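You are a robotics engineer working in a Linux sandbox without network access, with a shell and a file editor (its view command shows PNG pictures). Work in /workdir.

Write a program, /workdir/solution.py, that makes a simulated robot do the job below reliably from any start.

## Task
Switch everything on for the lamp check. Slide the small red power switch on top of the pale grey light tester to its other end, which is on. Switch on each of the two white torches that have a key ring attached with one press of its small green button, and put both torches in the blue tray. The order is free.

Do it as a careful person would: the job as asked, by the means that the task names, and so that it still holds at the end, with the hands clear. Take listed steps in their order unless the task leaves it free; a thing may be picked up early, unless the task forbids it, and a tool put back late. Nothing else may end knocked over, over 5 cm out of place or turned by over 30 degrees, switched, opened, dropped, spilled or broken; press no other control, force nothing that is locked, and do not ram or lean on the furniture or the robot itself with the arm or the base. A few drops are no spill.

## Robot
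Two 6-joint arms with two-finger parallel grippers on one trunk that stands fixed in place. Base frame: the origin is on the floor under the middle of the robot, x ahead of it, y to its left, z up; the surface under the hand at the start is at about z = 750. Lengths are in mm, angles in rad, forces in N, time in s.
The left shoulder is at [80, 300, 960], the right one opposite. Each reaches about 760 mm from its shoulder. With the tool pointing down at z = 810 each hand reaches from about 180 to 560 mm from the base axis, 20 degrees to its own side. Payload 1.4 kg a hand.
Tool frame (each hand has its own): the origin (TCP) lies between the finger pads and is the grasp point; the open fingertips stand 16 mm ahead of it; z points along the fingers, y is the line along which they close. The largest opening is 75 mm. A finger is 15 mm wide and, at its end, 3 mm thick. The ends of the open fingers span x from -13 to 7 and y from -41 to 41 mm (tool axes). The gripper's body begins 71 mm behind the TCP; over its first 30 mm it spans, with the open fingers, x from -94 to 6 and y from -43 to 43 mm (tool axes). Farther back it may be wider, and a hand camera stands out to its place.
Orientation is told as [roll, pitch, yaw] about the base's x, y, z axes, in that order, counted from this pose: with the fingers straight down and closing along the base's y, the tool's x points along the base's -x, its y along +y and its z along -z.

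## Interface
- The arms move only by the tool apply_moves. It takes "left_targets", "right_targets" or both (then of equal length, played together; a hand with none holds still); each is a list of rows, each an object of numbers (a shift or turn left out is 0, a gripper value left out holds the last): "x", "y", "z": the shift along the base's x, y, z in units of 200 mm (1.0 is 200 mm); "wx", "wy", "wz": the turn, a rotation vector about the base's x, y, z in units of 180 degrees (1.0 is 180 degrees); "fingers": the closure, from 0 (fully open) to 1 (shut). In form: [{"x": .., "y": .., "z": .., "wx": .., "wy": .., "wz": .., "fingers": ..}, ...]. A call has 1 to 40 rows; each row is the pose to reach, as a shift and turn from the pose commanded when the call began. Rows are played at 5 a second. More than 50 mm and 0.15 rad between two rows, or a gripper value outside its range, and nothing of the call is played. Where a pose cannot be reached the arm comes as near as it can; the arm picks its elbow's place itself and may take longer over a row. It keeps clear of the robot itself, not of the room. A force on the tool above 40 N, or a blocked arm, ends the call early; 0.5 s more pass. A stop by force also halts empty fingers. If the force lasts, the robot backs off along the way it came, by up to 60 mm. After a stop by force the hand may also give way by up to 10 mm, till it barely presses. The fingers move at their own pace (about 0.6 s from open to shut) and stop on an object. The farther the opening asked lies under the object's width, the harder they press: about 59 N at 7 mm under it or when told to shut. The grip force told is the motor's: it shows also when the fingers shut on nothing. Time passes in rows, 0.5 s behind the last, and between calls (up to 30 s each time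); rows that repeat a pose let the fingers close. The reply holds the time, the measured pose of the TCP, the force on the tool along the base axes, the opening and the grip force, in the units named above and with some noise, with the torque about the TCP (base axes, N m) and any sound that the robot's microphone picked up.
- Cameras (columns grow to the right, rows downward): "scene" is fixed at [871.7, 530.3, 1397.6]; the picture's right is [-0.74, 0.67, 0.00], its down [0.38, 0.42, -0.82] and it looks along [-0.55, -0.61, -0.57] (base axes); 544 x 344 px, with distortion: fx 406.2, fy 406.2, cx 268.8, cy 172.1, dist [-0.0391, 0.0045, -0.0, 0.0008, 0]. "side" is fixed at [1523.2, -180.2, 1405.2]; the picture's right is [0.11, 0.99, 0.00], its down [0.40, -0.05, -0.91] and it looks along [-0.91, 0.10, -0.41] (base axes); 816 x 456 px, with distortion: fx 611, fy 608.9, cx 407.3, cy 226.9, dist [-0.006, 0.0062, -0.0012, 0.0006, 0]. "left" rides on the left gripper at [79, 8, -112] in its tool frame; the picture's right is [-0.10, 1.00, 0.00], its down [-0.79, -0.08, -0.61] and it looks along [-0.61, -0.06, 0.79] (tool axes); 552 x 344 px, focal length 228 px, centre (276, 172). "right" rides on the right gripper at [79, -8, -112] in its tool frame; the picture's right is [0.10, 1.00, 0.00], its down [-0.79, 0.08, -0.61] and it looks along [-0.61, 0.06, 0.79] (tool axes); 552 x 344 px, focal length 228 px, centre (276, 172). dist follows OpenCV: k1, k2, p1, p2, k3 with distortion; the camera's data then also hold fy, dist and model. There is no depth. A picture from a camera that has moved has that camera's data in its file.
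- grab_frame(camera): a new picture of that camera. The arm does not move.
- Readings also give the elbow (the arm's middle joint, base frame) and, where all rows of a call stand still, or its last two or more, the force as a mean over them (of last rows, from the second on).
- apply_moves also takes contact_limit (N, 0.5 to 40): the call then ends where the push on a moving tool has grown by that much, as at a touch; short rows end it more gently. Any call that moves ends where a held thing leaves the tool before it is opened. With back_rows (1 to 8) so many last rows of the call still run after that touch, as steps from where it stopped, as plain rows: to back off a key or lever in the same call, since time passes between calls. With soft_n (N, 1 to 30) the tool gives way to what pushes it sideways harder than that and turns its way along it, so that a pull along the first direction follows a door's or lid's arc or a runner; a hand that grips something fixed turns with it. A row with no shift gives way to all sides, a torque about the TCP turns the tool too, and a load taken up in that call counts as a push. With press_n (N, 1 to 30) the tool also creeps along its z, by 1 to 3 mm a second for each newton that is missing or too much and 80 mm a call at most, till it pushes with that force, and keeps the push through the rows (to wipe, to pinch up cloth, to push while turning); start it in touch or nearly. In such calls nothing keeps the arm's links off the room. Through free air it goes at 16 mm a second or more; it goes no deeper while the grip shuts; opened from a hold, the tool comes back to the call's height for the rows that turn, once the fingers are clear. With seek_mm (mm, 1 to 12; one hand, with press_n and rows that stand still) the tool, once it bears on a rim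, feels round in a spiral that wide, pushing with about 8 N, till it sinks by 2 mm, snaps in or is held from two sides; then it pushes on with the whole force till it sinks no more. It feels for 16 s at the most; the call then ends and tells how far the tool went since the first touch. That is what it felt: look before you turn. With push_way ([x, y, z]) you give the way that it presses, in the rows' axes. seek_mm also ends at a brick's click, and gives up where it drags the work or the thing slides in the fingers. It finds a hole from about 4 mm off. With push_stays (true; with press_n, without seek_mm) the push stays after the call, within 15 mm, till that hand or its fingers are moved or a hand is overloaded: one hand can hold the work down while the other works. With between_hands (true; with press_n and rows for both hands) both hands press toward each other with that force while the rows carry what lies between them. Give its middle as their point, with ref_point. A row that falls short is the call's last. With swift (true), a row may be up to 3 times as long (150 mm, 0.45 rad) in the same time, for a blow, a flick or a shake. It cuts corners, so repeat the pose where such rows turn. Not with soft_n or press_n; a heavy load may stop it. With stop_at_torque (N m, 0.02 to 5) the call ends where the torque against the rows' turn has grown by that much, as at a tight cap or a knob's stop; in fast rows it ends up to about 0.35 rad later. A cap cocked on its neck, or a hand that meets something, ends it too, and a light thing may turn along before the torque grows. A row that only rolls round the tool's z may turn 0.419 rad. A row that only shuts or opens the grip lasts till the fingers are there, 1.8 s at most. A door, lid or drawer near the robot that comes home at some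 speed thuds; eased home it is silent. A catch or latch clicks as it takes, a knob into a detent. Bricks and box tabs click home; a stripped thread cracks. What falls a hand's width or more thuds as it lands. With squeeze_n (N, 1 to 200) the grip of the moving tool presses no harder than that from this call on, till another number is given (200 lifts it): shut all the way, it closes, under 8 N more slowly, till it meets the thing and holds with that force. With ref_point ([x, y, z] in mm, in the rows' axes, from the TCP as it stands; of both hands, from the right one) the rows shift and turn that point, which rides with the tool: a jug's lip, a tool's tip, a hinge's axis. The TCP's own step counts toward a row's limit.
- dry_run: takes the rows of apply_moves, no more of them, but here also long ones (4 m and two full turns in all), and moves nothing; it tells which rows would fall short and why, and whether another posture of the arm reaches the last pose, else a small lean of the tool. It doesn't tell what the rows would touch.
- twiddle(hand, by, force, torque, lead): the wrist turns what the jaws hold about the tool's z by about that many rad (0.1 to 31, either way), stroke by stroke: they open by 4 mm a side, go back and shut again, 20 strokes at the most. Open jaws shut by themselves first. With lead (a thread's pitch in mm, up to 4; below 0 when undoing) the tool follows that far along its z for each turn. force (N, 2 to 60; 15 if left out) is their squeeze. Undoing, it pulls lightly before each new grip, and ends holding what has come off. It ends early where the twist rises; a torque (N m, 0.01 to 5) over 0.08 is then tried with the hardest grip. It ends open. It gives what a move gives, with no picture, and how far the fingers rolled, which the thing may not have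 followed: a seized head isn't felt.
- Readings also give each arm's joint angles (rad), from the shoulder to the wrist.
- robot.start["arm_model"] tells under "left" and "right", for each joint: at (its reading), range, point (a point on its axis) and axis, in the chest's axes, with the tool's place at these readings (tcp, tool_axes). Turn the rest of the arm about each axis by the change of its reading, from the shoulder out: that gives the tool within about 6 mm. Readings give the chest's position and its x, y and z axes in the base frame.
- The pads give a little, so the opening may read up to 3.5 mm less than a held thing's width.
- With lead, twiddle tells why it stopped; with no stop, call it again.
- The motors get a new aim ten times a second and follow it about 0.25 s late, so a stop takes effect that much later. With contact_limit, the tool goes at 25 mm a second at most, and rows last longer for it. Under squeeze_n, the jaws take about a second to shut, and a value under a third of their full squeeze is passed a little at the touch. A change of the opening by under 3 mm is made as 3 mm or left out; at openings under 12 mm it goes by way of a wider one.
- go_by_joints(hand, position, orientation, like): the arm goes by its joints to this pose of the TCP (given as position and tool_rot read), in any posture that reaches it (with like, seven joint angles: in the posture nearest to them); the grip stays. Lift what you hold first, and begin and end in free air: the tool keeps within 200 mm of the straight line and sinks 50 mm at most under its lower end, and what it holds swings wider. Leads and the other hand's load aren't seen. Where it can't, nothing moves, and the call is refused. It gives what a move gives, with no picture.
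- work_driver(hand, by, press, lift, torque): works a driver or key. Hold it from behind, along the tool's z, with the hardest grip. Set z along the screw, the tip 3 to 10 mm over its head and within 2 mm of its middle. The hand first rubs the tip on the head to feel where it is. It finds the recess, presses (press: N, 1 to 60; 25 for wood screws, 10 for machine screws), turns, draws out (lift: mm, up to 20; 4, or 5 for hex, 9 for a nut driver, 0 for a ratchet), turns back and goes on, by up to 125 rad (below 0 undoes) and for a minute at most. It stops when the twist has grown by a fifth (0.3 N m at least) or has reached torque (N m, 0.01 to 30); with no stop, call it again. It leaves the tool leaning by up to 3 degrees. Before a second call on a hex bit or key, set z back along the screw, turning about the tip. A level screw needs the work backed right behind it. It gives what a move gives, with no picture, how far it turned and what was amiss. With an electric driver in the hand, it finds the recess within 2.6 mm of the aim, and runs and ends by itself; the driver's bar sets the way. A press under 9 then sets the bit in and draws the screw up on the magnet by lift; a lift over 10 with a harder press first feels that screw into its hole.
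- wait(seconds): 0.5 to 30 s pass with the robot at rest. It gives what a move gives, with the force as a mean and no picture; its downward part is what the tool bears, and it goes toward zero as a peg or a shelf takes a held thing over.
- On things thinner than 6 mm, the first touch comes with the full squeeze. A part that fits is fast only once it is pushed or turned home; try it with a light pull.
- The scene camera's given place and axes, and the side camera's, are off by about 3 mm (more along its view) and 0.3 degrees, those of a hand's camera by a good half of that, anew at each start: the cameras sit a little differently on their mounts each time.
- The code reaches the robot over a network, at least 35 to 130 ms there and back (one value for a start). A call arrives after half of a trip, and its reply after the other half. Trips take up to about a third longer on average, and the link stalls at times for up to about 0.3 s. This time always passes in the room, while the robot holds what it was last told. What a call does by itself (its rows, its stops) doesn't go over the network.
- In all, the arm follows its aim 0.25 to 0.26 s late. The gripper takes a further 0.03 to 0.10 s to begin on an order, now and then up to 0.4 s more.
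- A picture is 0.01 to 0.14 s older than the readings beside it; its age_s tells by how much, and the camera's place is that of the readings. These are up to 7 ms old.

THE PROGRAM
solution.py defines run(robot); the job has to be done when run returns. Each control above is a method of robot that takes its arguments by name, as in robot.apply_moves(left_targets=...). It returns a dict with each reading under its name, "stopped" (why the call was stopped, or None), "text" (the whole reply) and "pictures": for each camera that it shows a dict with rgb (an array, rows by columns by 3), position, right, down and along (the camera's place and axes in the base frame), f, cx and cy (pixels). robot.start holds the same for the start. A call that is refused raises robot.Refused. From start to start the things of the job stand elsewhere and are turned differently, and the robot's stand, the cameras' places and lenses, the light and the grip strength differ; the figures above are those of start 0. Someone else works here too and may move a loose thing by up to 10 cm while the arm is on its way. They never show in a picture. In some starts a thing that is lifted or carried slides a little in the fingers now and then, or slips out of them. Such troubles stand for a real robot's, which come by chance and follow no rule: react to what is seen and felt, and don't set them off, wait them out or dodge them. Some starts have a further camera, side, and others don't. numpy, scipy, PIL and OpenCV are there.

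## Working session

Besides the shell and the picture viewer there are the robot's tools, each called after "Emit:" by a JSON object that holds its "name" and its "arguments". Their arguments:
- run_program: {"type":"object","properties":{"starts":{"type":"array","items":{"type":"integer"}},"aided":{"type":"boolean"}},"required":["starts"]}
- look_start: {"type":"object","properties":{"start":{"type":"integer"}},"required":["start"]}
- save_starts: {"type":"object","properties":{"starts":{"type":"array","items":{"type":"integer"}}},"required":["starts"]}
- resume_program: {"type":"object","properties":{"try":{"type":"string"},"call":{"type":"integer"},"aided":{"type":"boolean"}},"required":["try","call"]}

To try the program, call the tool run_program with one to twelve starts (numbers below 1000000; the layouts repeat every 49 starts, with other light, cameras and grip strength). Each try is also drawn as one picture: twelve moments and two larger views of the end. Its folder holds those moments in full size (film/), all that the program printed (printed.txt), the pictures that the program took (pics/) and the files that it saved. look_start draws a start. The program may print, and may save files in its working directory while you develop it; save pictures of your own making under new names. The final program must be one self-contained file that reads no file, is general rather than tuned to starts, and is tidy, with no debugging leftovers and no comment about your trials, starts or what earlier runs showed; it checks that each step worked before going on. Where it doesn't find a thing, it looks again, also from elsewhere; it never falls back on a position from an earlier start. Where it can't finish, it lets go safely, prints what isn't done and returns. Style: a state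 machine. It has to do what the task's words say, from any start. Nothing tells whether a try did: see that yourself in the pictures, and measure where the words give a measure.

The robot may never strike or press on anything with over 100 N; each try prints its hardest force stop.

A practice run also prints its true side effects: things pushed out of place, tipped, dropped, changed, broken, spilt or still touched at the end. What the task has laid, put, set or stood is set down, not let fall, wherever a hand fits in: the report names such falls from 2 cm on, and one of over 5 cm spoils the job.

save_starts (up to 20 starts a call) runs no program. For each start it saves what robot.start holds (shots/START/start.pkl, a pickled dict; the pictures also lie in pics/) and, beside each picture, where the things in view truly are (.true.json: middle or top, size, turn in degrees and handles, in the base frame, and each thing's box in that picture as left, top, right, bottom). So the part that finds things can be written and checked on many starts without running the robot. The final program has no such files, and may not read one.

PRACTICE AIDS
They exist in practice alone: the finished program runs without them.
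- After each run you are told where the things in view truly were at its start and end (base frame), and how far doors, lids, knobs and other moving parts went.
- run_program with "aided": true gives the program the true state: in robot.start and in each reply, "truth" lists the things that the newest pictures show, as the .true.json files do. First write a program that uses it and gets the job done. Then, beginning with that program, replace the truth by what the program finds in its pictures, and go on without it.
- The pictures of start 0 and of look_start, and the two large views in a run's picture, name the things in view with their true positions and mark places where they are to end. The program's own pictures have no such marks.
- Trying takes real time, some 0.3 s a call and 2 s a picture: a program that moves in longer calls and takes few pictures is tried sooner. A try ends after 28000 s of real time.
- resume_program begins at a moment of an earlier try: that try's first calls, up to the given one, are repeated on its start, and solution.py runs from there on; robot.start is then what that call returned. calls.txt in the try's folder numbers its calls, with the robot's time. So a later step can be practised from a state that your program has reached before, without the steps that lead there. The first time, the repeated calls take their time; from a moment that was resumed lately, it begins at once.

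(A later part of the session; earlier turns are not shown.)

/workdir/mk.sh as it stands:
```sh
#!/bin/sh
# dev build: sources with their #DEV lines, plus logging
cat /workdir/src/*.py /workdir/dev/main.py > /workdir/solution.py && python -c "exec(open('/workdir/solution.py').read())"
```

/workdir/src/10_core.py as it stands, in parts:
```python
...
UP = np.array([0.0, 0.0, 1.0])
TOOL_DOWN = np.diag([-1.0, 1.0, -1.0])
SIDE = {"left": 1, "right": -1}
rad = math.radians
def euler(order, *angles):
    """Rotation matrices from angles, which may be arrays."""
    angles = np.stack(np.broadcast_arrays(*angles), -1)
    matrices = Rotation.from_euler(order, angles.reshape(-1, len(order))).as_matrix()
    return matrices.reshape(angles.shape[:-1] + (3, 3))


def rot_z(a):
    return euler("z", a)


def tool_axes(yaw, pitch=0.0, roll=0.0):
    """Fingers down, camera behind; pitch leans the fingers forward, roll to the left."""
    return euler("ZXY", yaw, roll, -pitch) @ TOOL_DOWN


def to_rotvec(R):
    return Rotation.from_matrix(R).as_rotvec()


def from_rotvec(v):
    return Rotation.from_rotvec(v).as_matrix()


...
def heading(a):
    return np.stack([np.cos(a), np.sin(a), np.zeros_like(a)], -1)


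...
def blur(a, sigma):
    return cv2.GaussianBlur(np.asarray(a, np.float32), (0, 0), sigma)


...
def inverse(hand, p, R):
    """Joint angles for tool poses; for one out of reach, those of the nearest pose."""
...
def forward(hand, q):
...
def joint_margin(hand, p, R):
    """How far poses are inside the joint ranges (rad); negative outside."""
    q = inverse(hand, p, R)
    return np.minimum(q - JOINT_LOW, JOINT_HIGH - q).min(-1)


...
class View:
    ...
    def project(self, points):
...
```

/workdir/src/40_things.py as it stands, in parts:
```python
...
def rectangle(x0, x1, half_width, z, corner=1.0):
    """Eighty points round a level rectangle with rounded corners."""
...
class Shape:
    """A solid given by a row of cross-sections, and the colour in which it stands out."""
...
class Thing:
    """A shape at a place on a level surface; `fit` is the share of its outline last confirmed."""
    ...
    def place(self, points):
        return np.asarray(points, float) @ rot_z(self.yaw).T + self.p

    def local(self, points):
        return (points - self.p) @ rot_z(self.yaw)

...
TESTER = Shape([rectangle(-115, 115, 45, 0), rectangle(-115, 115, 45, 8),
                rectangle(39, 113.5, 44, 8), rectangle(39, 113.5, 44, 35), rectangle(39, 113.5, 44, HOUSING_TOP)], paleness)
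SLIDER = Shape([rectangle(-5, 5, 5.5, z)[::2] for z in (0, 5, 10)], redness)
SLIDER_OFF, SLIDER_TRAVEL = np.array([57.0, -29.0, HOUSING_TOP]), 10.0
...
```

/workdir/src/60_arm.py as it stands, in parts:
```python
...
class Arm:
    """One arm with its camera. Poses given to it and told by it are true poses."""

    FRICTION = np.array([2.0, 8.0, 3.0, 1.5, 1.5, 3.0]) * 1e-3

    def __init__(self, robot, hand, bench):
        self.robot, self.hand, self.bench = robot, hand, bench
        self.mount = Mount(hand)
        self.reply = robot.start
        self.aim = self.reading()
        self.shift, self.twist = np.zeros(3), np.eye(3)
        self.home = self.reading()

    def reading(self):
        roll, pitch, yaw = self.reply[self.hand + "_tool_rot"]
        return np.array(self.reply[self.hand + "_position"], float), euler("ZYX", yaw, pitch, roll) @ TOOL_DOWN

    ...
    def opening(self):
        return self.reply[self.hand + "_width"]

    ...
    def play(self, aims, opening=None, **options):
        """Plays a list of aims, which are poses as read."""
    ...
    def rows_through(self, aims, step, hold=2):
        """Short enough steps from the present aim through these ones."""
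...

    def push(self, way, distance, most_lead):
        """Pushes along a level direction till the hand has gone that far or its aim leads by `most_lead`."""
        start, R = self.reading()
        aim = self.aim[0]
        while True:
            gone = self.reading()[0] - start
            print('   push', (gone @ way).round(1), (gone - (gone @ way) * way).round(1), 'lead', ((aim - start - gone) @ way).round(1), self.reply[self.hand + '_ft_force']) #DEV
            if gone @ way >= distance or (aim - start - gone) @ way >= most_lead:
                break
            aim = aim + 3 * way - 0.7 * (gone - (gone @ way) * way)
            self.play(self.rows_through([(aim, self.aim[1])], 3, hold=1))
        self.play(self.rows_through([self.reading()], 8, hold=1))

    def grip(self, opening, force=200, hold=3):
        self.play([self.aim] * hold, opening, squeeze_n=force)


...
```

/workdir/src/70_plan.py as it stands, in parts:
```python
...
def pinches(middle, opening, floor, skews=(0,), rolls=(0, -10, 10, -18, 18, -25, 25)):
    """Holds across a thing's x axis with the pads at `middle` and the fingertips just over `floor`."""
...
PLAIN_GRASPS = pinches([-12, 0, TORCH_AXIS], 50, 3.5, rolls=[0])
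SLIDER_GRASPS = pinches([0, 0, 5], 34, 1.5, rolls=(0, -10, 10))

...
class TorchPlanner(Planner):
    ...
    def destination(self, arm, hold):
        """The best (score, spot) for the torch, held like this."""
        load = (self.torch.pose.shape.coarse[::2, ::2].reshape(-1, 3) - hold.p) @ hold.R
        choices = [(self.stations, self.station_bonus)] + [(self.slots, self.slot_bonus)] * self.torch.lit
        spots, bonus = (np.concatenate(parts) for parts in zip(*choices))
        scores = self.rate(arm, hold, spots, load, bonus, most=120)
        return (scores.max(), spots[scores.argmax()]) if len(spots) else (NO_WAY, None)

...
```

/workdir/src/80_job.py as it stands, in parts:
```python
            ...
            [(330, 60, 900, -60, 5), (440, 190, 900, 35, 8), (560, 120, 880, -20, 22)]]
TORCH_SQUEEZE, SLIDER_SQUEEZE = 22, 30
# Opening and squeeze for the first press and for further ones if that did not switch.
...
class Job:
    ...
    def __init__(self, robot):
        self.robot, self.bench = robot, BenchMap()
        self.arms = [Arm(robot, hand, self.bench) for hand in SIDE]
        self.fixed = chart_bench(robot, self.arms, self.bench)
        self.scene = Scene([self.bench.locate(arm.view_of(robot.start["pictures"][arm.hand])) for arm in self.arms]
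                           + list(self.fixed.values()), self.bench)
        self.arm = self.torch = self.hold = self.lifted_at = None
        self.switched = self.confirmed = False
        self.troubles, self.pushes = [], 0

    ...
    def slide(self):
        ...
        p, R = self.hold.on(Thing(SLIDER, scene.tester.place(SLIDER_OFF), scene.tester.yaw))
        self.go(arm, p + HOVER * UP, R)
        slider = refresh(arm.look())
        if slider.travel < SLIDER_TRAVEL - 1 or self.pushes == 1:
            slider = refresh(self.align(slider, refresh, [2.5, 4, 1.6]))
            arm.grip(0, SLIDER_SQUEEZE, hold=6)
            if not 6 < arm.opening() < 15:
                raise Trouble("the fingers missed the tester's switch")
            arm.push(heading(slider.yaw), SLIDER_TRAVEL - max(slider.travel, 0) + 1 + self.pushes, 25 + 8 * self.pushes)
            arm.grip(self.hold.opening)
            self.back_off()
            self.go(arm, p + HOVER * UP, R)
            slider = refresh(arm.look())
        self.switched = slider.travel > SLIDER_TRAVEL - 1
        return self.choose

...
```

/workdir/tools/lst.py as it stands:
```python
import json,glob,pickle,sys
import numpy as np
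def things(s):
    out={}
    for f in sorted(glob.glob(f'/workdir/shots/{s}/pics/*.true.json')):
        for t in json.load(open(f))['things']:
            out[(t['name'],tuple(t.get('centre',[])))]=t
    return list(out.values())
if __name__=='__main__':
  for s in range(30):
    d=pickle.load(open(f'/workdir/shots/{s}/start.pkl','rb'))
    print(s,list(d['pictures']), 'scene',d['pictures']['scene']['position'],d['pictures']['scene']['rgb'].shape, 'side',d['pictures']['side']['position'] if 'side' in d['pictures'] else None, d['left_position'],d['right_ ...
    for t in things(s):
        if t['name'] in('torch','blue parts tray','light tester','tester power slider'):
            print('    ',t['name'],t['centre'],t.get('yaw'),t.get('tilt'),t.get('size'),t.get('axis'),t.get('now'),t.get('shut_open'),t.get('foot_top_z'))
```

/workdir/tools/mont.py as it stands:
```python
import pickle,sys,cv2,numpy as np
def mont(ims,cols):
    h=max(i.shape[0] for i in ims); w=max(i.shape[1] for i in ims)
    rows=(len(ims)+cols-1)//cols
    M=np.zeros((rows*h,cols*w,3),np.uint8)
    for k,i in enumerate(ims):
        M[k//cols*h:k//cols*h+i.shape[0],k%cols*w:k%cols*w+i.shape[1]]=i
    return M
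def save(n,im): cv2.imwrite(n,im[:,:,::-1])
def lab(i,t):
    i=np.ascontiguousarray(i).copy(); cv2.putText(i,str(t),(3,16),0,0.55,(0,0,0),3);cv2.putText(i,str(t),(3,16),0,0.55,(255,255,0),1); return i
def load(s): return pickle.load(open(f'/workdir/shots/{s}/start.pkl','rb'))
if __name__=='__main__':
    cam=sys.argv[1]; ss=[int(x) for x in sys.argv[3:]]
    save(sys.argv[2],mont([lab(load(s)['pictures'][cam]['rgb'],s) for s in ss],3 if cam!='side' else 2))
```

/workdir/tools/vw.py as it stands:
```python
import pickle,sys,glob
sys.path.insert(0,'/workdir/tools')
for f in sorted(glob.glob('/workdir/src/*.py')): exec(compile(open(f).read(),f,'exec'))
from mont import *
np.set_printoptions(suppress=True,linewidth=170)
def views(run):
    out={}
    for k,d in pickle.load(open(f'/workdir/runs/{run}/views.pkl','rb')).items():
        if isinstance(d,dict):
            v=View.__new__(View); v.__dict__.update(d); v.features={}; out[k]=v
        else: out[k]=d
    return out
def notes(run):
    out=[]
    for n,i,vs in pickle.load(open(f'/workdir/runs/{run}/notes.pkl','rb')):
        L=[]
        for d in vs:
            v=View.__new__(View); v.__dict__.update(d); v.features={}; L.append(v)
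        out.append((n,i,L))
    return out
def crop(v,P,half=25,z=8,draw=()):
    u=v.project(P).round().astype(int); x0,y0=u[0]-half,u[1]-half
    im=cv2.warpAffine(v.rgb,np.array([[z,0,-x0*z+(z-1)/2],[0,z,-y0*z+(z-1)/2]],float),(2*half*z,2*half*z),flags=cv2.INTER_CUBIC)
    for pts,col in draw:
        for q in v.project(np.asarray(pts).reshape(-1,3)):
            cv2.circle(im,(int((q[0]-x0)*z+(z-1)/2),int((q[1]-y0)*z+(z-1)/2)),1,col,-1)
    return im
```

View /workdir/v/a.png

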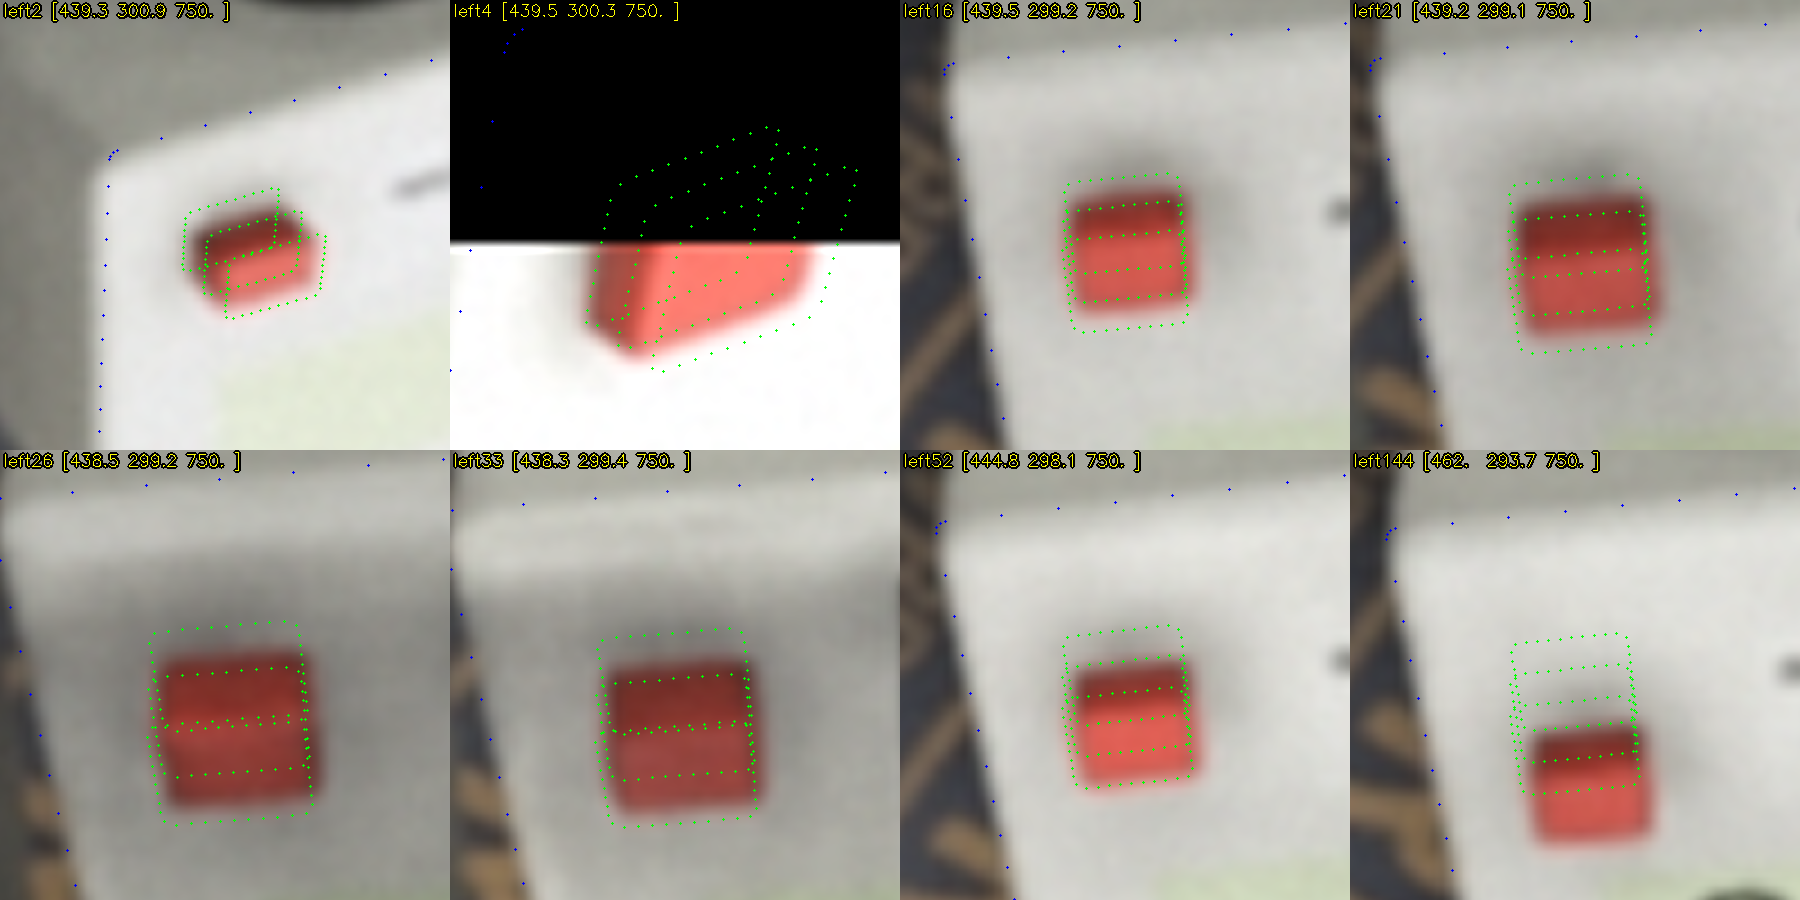

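```bash
cd /workdir; python - <<'E'
exec(open('/workdir/tools/vw.py').read())
N=notes('014_start8')
V=[L[0] for n,i,L in N if i in(2,16,21,26,33)]
# render-based fit
def render(v,x,dx=0):
    cx,cy,hx,hy,z0,z1=x
    P=np.array([[cx+a*hx,cy+b*hy,z] for a in(-1,1) for b in(-1,1) for z in(z0,z1)])
    u0=v.project(np.array([497,271,817.])).round()-25
    uv=(v.project(P)-u0+0.5)*16-0.5
    m=np.zeros((800,800),np.uint8); cv2.fillConvexPoly(m,cv2.convexHull((uv*16).astype(np.int32)),255,cv2.LINE_AA,4)
    return blur(cv2.resize(m,(50,50),interpolation=cv2.INTER_AREA)/255,0.8),u0.astype(int)
def red(v,u0):
    c=v.rgb[u0[1]:u0[1]+50,u0[0]:u0[0]+50].astype(float); g=c[...,1]
    rr=(c[...,0]-g); 
    f=rr/np.maximum(cv2.dilate(rr,np.ones((5,5))),50)
    return np.clip(f,0,1)
def res(x):
    out=[]
    for v in V:
        m,u0=render(v,x); out.append((m-red(v,u0)).ravel())
    return np.concatenate(out)
r=least_squares(res,[497,271,4,5.5,814,820],diff_step=None,x_scale=1,jac=lambda x:np.stack([(res(x+0.2*e)-res(x-0.2*e))/0.4 for e in np.eye(6)],1))
print(r.x.round(2),r.cost)
E
```

```text
[496.26 270.41   3.86   5.37 813.25 820.69] 38.73816817638426
```

```bash
cd /workdir; cat > /tmp/t1.py <<'E'
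exec(open('/workdir/tools/vw.py').read())
from lst import things
for s in range(30):
    T=things(s)
    t=[x for x in T if x['name']=='light tester']; sl=[x for x in T if x['name']=='tester power slider']
    if not t or not sl: print(s,'none'); continue
    t,sl=t[0],sl[0]
    yaw=math.atan2(sl['axis'][1],sl['axis'][0])
    th=Thing(TESTER,[*t['centre'][:2],750],yaw)
    out=[]
    for hand in SIDE:
        best=None
        for tilt in (7,):
          for way in (90,-90):
            for pitch in (-15,0,15):
                R=rot_z(yaw)@euler('y',rad(tilt))@tool_axes(rad(way),rad(pitch))
                p=th.place([85,-29,62+1-37.5*math.sin(rad(tilt))])-15*R[:,2]
                m=min(joint_margin(hand,p,R),joint_margin(hand,p+40*UP,R))
                q=inverse(hand,p,R)
                if best is None or m>best[0]: best=(round(float(m),2),way,pitch,q.round(2),R[:,2].round(2))
        out.append((hand,best))
    b=max(out,key=lambda o:o[1][0])
    print(s,th.p[:2],round(math.degrees(yaw)),th.local(np.array(sl['centre'])).round(1),b)
E
python /tmp/t1.py
```

```text
0 [490. 250.] 0 [ 57. -29.  67.] ('right', (-0.06, 90, 15, array([ 0.77,  1.3 ,  0.49,  1.26,  0.27, -0.78]), array([-0.12,  0.26, -0.96])))
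1 [440. 300.] 0 [ 57. -29.  67.] ('right', (-0.06, 90, 15, array([ 0.86,  1.3 ,  0.49,  1.23,  0.26, -0.68]), array([-0.12,  0.26, -0.96])))
2 [490. 200.] 0 [ 57. -29.  67.] ('right', (-0.06, 90, 15, array([ 0.71,  1.3 ,  0.49,  1.28,  0.28, -0.83]), array([-0.12,  0.26, -0.96])))
3 [490. 300.] 0 [ 57. -29.  67.] ('right', (-0.06, 90, 15, array([ 0.81,  1.31,  0.49,  1.24,  0.27, -0.73]), array([-0.12,  0.26, -0.96])))
4 [440. 250.] 0 [ 57. -29.  67.] ('left', (-0.03, 90, -15, array([ 0.02,  1.04,  0.97,  1.26, -0.26, -1.55]), array([-0.12, -0.26, -0.96])))
5 [490. 200.] 0 [ 57. -29.  67.] ('right', (-0.06, 90, 15, array([ 0.71,  1.3 ,  0.49,  1.28,  0.28, -0.83]), array([-0.12,  0.26, -0.96])))
6 [540. 300.] 0 [ 57. -29.  67.] ('right', (-0.06, 90, 15, array([ 0.77,  1.32,  0.49,  1.24,  0.27, -0.77]), array([-0.12,  0.26, -0.96])))
7 [540. 250.] 0 [ 57. -29.  67.] ('right', (-0.06, 90, 15, array([ 0.72,  1.31,  0.49,  1.26,  0.28, -0.82]), array([-0.12,  0.26, -0.96])))
8 [440. 300.] 0 [ 57. -29.  67.] ('right', (-0.06, 90, 15, array([ 0.86,  1.3 ,  0.49,  1.23,  0.26, -0.68]), array([-0.12,  0.26, -0.96])))
9 [540. 300.] 0 [ 57. -29.  67.] ('right', (-0.06, 90, 15, array([ 0.77,  1.32,  0.49,  1.24,  0.27, -0.77]), array([-0.12,  0.26, -0.96])))
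10 [490. 200.] 0 [ 57. -29.  67.] ('right', (-0.06, 90, 15, array([ 0.71,  1.3 ,  0.49,  1.28,  0.28, -0.83]), array([-0.12,  0.26, -0.96])))
11 [540. 200.] 0 [ 57. -29.  67.] ('right', (-0.06, 90, 15, array([ 0.67,  1.3 ,  0.49,  1.28,  0.28, -0.87]), array([-0.12,  0.26, -0.96])))
12 [440. 250.] 0 [ 57. -29.  67.] ('left', (-0.03, 90, -15, array([ 0.02,  1.04,  0.97,  1.26, -0.26, -1.55]), array([-0.12, -0.26, -0.96])))
13 [440. 250.] 0 [ 57. -29.  67.] ('left', (-0.03, 90, -15, array([ 0.02,  1.04,  0.97,  1.26, -0.26, -1.55]), array([-0.12, -0.26, -0.96])))
14 [540. 250.] 0 [ 57. -29.  67.] ('right', (-0.06, 90, 15, array([ 0.72,  1.31,  0.49,  1.26,  0.28, -0.82]), array([-0.12,  0.26, -0.96])))
15 [440. 250.] 0 [ 57. -29.  67.] ('left', (-0.03, 90, -15, array([ 0.02,  1.04,  0.97,  1.26, -0.26, -1.55]), array([-0.12, -0.26, -0.96])))
16 [490. 250.] 0 [ 57. -29.  67.] ('right', (-0.06, 90, 15, array([ 0.77,  1.3 ,  0.49,  1.26,  0.27, -0.78]), array([-0.12,  0.26, -0.96])))
17 [490. 250.] 0 [ 57. -29.  67.] ('right', (-0.06, 90, 15, array([ 0.77,  1.3 ,  0.49,  1.26,  0.27, -0.78]), array([-0.12,  0.26, -0.96])))
18 [540. 200.] 0 [ 57. -29.  67.] ('right', (-0.06, 90, 15, array([ 0.67,  1.3 ,  0.49,  1.28,  0.28, -0.87]), array([-0.12,  0.26, -0.96])))
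19 [490. 200.] 0 [ 57. -29.  67.] ('right', (-0.06, 90, 15, array([ 0.71,  1.3 ,  0.49,  1.28,  0.28, -0.83]), array([-0.12,  0.26, -0.96])))
20 [490. 250.] 0 [ 57. -29.  67.] ('right', (-0.06, 90, 15, array([ 0.77,  1.3 ,  0.49,  1.26,  0.27, -0.78]), array([-0.12,  0.26, -0.96])))
21 [540. 300.] 0 [ 57. -29.  67.] ('right', (-0.06, 90, 15, array([ 0.77,  1.32,  0.49,  1.24,  0.27, -0.77]), array([-0.12,  0.26, -0.96])))
22 [540. 200.] 0 [ 57. -29.  67.] ('right', (-0.06, 90, 15, array([ 0.67,  1.3 ,  0.49,  1.28,  0.28, -0.87]), array([-0.12,  0.26, -0.96])))
23 [440. 250.] 0 [ 57. -29.  67.] ('left', (-0.03, 90, -15, array([ 0.02,  1.04,  0.97,  1.26, -0.26, -1.55]), array([-0.12, -0.26, -0.96])))
24 [490. 250.] 0 [ 57. -29.  67.] ('right', (-0.06, 90, 15, array([ 0.77,  1.3 ,  0.49,  1.26,  0.27, -0.78]), array([-0.12,  0.26, -0.96])))
25 [490. 300.] 0 [ 57. -29.  67.] ('right', (-0.06, 90, 15, array([ 0.81,  1.31,  0.49,  1.24,  0.27, -0.73]), array([-0.12,  0.26, -0.96])))
26 [490. 300.] 0 [ 57. -29.  67.] ('right', (-0.06, 90, 15, array([ 0.81,  1.31,  0.49,  1.24,  0.27, -0.73]), array([-0.12,  0.26, -0.96])))
27 [311. 240.] 45 [ 57.3 -29.   67. ] ('left', (0.55, -90, 15, array([-0.  ,  0.4 ,  1.97,  0.66, -0.27,  0.75]), array([ 0.1 , -0.27, -0.96])))
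28 [490. 200.] 0 [ 57. -29.  67.] ('right', (-0.06, 90, 15, array([ 0.71,  1.3 ,  0.49,  1.28,  0.28, -0.83]), array([-0.12,  0.26, -0.96])))
29 [540. 200.] 0 [ 57. -29.  67.] ('right', (-0.06, 90, 15, array([ 0.67,  1.3 ,  0.49,  1.28,  0.28, -0.87]), array([-0.12,  0.26, -0.96])))
```

```bash
cd /workdir; cat > /tmp/t2.py <<'E'
exec(open('/workdir/tools/vw.py').read())
log=pickle.load(open('/workdir/runs/014_start8/log.pkl','rb'))
def rd(o,h='left'):
    r,p,y=o[h+'_tool_rot']; return np.array(o[h+'_position']),euler('ZYX',y,p,r)@TOOL_DOWN
aim=rd(log[0][2])
for i,(n,k,o) in enumerate(log):
    if n=='apply_moves' and 'left_targets' in k:
        r=k['left_targets'][-1]
        aim=aim[0]+200*np.array([r['x'],r['y'],r['z']]),from_rotvec(math.pi*np.array([r['wx'],r['wy'],r['wz']]))@aim[1]
        if 30<i<52 or 124<i<142:
            q=inverse('left',*rd(o)); qa=inverse('left',*aim)
            print(i,rd(o)[0],o['left_tool_rot'],(1000*(qa-q)).round(0),o['left_ft_force'],o['left_ft_torque'],o['left_width'])
print(q)
E
python /tmp/t2.py
```

```text
31 [490.7 268.9 832.2] [0.019, -0.241, 0.012] [ 2.  8. -3. -4.  3. -3.] [-5.0, 0.2, -0.7] [-0.03, 0.0, 0.01] 33.9
32 [490.7 268.3 832.7] [0.019, -0.243, 0.012] [ 1.  2. -2.  2. -1.  1.] [-1.6, 0.4, 0.5] [0.01, -0.02, -0.01] 33.9
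34 [490.8 268.8 832.7] [0.021, -0.243, 0.012] [ 1.  2. -1.  1. -2.  1.] [0.4, -0.8, -0.2] [-0.01, -0.02, -0.01] 11.3
35 [491.  269.  832.5] [0.021, -0.241, 0.012] [  1.  10. -16.   6.  -2.   1.] [-6.0, 1.7, -0.8] [-0.01, -0.1, 0.0] 11.3
36 [491.2 269.  832.4] [0.023, -0.229, 0.012] [  1.  10. -15.  -6.  -3.   2.] [-6.5, 1.4, -0.2] [0.0, -0.06, 0.02] 11.3
37 [491.4 269.  832.4] [0.023, -0.219, 0.012] [  1.  11. -18. -15.  -2.   2.] [-7.3, 0.7, 0.1] [-0.01, -0.09, -0.01] 11.3
38 [491.4 268.9 832.2] [0.025, -0.211, 0.011] [  2.  14. -26. -19.  -4.   2.] [-6.8, 0.6, 0.5] [-0.02, -0.07, 0.01] 11.3
39 [491.7 269.8 832.1] [0.024, -0.199, 0.012] [ -0.  14. -26. -30.  -1.   0.] [-12.5, 0.7, 0.5] [-0.02, -0.16, 0.05] 11.3
40 [491.9 268.9 832.2] [0.026, -0.187, 0.011] [  1.  13. -26. -41.  -2.   1.] [-8.7, 0.8, 0.0] [-0.03, -0.05, 0.01] 11.3
41 [492.1 268.6 832.1] [0.026, -0.175, 0.011] [  1.  12. -26. -52.  -1.   2.] [-7.4, 0.8, 0.4] [-0.02, -0.06, -0.01] 11.3
42 [492.4 268.8 832. ] [0.028, -0.162, 0.01] [  2.   9. -24. -65.  -2.   1.] [-9.2, 1.2, 0.4] [0.0, -0.08, 0.01] 11.3
43 [492.6 269.4 831.7] [0.028, -0.153, 0.01] [  1.  11. -31. -69.  -1.   0.] [-10.1, 0.7, 0.3] [0.01, -0.06, 0.03] 11.3
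44 [494.  269.  831.8] [0.028, -0.143, 0.011] [  1.   7. -27. -79.  -0.   1.] [-9.4, 1.1, 0.7] [-0.04, 0.01, 0.0] 11.2
45 [498.3 268.4 831.9] [0.028, -0.145, 0.012] [  1.   3. -22. -78.  -1.   3.] [-8.7, 0.6, -0.6] [-0.01, 0.05, 0.03] 11.2
46 [499.9 269.  831.9] [0.028, -0.142, 0.012] [  1.   6. -29. -76.  -0.   2.] [-15.1, 0.5, -0.7] [0.0, -0.03, 0.06] 11.2
47 [499.3 268.2 831.8] [0.027, -0.139, 0.012] [ 1. -1.  1. -3.  1.  1.] [-5.3, 1.2, -1.1] [0.08, -0.02, -0.02] 11.2
48 [499.4 268.6 831.9] [0.027, -0.139, 0.012] [ 0. -1.  2. -4.  1.  1.] [-0.4, 0.1, -0.8] [0.0, -0.03, 0.01] 34.2
49 [493.7 267.7 853.1] [0.028, -0.121, 0.01] [  2. -12. -16.  10.   1.   0.] [-0.2, 0.3, -1.6] [0.01, -0.02, -0.03] 34.2
50 [492.8 268.5 882.9] [0.023, -0.227, 0.0] [  0. -21.  19. -15.  -2.   6.] [5.2, -0.3, 0.8] [-0.02, 0.09, 0.08] 34.2
51 [491.6 268.5 881.9] [0.023, -0.23, -0.002] [  1. -14.   3.  -4.  -2.   4.] [1.7, 0.0, 0.4] [-0.01, 0.03, -0.03] 74.5
125 [510.6 265.7 832. ] [0.019, -0.245, 0.033] [ 1. -0.  1. -1. -0.  1.] [1.1, 0.0, 0.2] [-0.02, 0.07, 0.0] 11.3
126 [510.5 265.6 831.8] [0.021, -0.241, 0.033] [  2.   8. -13.   1.  -2.   2.] [-8.7, 0.9, 0.0] [0.0, -0.07, 0.01] 11.3
127 [510.6 265.7 831.8] [0.021, -0.234, 0.034] [  2.  13. -22.  -2.  -2.   4.] [-7.3, 1.6, -0.4] [-0.02, -0.09, -0.02] 11.3
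128 [510.9 266.2 831.7] [0.022, -0.222, 0.033] [  2.  12. -21. -14.  -1.   2.] [-6.7, 0.7, 0.0] [-0.02, -0.09, 0.01] 11.3
129 [510.9 266.1 831.7] [0.024, -0.209, 0.033] [  2.  11. -20. -28.  -1.   3.] [-7.8, 0.5, -0.2] [0.0, -0.06, 0.0] 11.3
130 [511.2 266.3 831.5] [0.026, -0.197, 0.033] [  2.  10. -19. -39.  -2.   3.] [-8.6, 0.4, 0.2] [-0.01, -0.03, 0.01] 11.3
131 [511.4 266.  831.4] [0.026, -0.185, 0.031] [  2.   9. -20. -50.  -0.   1.] [-9.0, 0.6, 0.0] [-0.01, -0.06, 0.0] 11.3
132 [511.8 266.4 831.5] [0.028, -0.175, 0.033] [  1.   9. -22. -58.  -1.   3.] [-9.9, 0.6, -0.5] [0.01, 0.0, 0.01] 11.3
133 [512.1 266.2 831.4] [0.03, -0.162, 0.031] [  1.   7. -20. -71.  -2.   1.] [-10.3, -0.2, 0.7] [0.01, -0.04, 0.03] 11.3
134 [512.5 265.9 831.3] [0.03, -0.154, 0.032] [  1.  10. -26. -75.  -1.   2.] [-10.6, 0.5, 0.3] [-0.02, 0.04, -0.01] 11.3
135 [513.6 265.7 831.4] [0.029, -0.147, 0.032] [  1.  10. -30. -79.   1.   2.] [-10.7, 0.4, -0.1] [0.01, 0.1, 0.05] 11.2
136 [515.9 265.5 831.3] [0.03, -0.143, 0.031] [  2.   9. -29. -82.   0.   2.] [-10.2, 1.5, 0.2] [-0.06, 0.03, 0.07] 11.2
137 [518.9 265.8 831.4] [0.03, -0.141, 0.033] [  2.   6. -27. -85.   0.   4.] [-10.0, 0.9, -0.6] [-0.03, 0.08, 0.05] 11.2
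138 [524.4 265.8 831.7] [0.03, -0.15, 0.033] [  2.   5. -25. -76.  -1.   4.] [-9.2, 1.0, -0.7] [-0.03, 0.03, 0.03] 11.2
139 [523.9 265.  831.6] [0.028, -0.145, 0.033] [ 1. -4.  6. -7.  2.  1.] [0.8, 0.5, 0.9] [0.02, 0.01, 0.01] 11.2
140 [523.8 265.2 831.6] [0.028, -0.145, 0.033] [ 0. -3.  5. -7.  2.  1.] [1.4, -0.1, -0.1] [-0.02, 0.0, -0.01] 34.2
141 [518.9 264.4 850.1] [0.032, -0.124, 0.031] [  2. -20. -10.   9.  -2.   0.] [0.1, 0.0, -2.5] [-0.01, -0.09, -0.02] 34.2
[-0.08320587  0.88790912  1.05222906  1.0818763   0.04588958 -0.11344513]
```

```bash
cd /workdir; python - <<'E'
import re
def sub(f,a,b,n=1):
    s=open(f).read(); assert s.count(a)>=1,(f,a); open(f,'w').write(s.replace(a,b) if n==0 else s.replace(a,b,n))
sub('src/40_things.py','SLIDER = Shape([rectangle(-5, 5, 5.5, z)[::2] for z in (0, 5, 10)], redness)','SLIDER = Shape([rectangle(-4, 4, 5.5, z)[::2] for z in (1.3, 4.8, 8.3)], redness)')
s=open('src/60_arm.py').read()
a=s.index('    def push(self'); b=s.index('    def grip(self')
s=s[:a]+'''    def bear(self, pose, force):
        """Leads the aim so far that the soft joints, held at this pose as read, press with this force."""
        q = inverse(self.hand, *pose)
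        levers = (forward(self.hand, q + 1e-4 * np.eye(6))[0] - forward(self.hand, q)[0]) / 1e-4
        self.play(self.rows_through([forward(self.hand, q + levers @ force / self.STIFFNESS)], 6, hold=1))
        print('   bear', np.round(force, 1), (self.reading()[0] - pose[0]).round(1), np.degrees(to_rotvec(self.reading()[1] @ pose[1].T)).round(1), 'lead', (self.aim[0] - self.reading()[0]).round(0), self.reply[self.hand + '_ft_force'], self.opening()) #DEV

    def push(self, way, distance, most, weight):
        """Bears down with `weight` and pushes ever harder along a level way, by this distance or up to `most` N."""
        pose = self.reading()
        self.bear(pose, -weight * UP)
        start = self.reading()[0]
        for force in np.arange(2.0, most, 0.8):
            gone = (self.reading()[0] - start) @ way
            if gone >= distance:
                break
            self.bear((pose[0] + gone * way, pose[1]), force * way - weight * UP)
        pose = pose[0] + (self.reading()[0] - start) @ way * way, pose[1]
        self.bear(pose, -weight * UP)
        self.bear(pose, 0 * UP)

'''+s[b:]
s=s.replace('''1.5, 1.5, 3.0]) * 1e-3
''','''1.5, 1.5, 3.0]) * 1e-3
    STIFFNESS = np.array([80.0, 80.0, 80.0, 10.0, 10.0, 10.0]) * 1e3
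''')
open('src/60_arm.py','w').write(s)
sub('src/80_job.py','arm.push(heading(slider.yaw), SLIDER_TRAVEL - max(slider.travel, 0) + 1 + self.pushes, 25 + 8 * self.pushes)','arm.push(heading(slider.yaw), SLIDER_TRAVEL - max(slider.travel, 0) + 4, 6 + 3 * self.pushes, 8 + 4 * min(self.pushes, 3))')
sub('src/80_job.py','SLIDER_SQUEEZE = 22, 30','SLIDER_SQUEEZE = 22, 45')
sub('src/70_plan.py','pinches([0, 0, 5], 34, 1.5,','pinches([0, 0, 5], 34, 2.2,')
sub('src/70_plan.py',"[(self.slots, self.slot_bonus)] * self.torch.lit","([(self.slots, self.slot_bonus)] if self.torch.lit else [])")
sub('src/80_job.py',"self.arm = self.torch = self.hold = self.lifted_at = None","self.arm = self.torch = self.hold = self.spot = self.lifted_at = None")
E
cat > tools/sub.py <<'E'
def sub(f,a,b,n=1):
    f='/workdir/src/'+f if '/' not in f else f
    s=open(f).read(); assert s.count(a)>=1,(f,a); open(f,'w').write(s.replace(a,b) if n==0 else s.replace(a,b,n))
def between(f,a,b,new):
    f='/workdir/src/'+f if '/' not in f else f
    s=open(f).read(); i=s.index(a); j=s.index(b,i) if b else len(s); open(f,'w').write(s[:i]+new+s[j:])
E
./mk.sh
```

```text
(no output)
```

Emit:
{"name": "run_program", "arguments": {"starts": [8]}}

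```text
start 8: the program ran to its end; ended at 369 s after 238 calls; force stops 0; side effects: none; picture: runs/015_start8/film.png
truly, at the start (base frame, mm): tester power slider middle [497.0, 271.0, 817.0], slid to 0.0 (shut 0.0, open 10.0); torch middle [386.0, 82.0, 762.0], turned 64.0 degrees; blue parts tray middle [444.0, -115.0, 770.0], turned 85.0 degrees; torch middle [519.0, 100.0, 762.0], turned -103.0 degrees; light tester middle [440.0, 300.0, 781.0], turned -90.0 degrees; mating upper half middle [620.0, 188.0, 757.0], turned 41.0 degrees; index card middle [560.0, -520.0, 751.0], turned 90.0 degrees; lower shell middle [635.0, 149.0, 757.0], turned 71.0 degrees; hair tie middle [717.0, -312.0, 811.0], turned 90.0 degrees; press ram middle [640.0, 520.0, 910.0], slid to -0.0 (shut 0.0, open 52.0); tuck box lid middle [720.0, -320.0, 804.0], turned to -0.0 degrees (shut 0.0, open 150.0); press lever middle [589.0, 562.0, 1002.0], turned to -0.0 degrees (shut 0.0, open 100.0); tuck box middle [717.0, -320.0, 777.0], turned 90.0 degrees; microfibre cloth middle [348.0, -613.0, 753.0], its own corners [[456.0, -715.0, 753.0], [451.0, -511.0, 753.0], [245.0, -515.0, 753.0], [250.0, -719.0, 754.0]], 100% lying open; light module middle [634.0, 89.0, 757.0], turned -131.0 degrees; mating upper half middle [699.0, 185.0, 755.0], turned 161.0 degrees
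truly, at the end (base frame, mm): tester power slider middle [507.0, 271.0, 817.0], slid to 10.0 (shut 0.0, open 10.0); torch button middle [412.0, -100.0, 768.0], slid to -0.0 (shut 0.0, open 1.0); torch middle [407.0, -111.0, 767.0], turned 128.0 degrees; blue parts tray middle [443.0, -116.0, 770.0], turned 85.0 degrees; torch middle [479.0, -96.0, 766.0], turned -63.0 degrees; light tester middle [440.0, 300.0, 781.0], turned -90.0 degrees; mating upper half middle [620.0, 188.0, 757.0], turned 41.0 degrees; index card middle [560.0, -520.0, 751.0], turned 90.0 degrees; lower shell middle [635.0, 149.0, 757.0], turned 71.0 degrees; hair tie middle [717.0, -312.0, 811.0], turned 90.0 degrees; tuck box lid middle [720.0, -320.0, 804.0], turned to -0.0 degrees (shut 0.0, open 150.0); press ram middle [640.0, 520.0, 910.0], slid to -0.0 (shut 0.0, open 52.0); tuck box middle [717.0, -320.0, 777.0], turned 90.0 degrees; microfibre cloth middle [348.0, -613.0, 753.0], its own corners [[456.0, -715.0, 753.0], [451.0, -511.0, 753.0], [245.0, -515.0, 753.0], [250.0, -719.0, 754.0]], 100% lying open; light module middle [634.0, 89.0, 757.0], turned -131.0 degrees; press lever middle [589.0, 562.0, 1002.0], turned to -0.0 degrees (shut 0.0, open 100.0)
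truly, parts that move: tester power slider slides from 0 (shut) to 10 (open) mm: 0 at the start, 0 to 10 on the way, 10 at the end; press ram slides from 0 (shut) to 52 (open) mm: -0 at the start, -0 to -0 on the way, -0 at the end; tuck box lid turns from 0 (shut) to 150 (open) degrees: -0 at the start, -0 to -0 on the way, -0 at the end; press lever turns from 0 (shut) to 100 (open) degrees: -0 at the start, -0 to -0 on the way, -0 at the end; torch button slides from 0 (shut) to 1 (open) mm: -0 at the start, -0 to 0.5 on the way, -0 at the end
Done.
```

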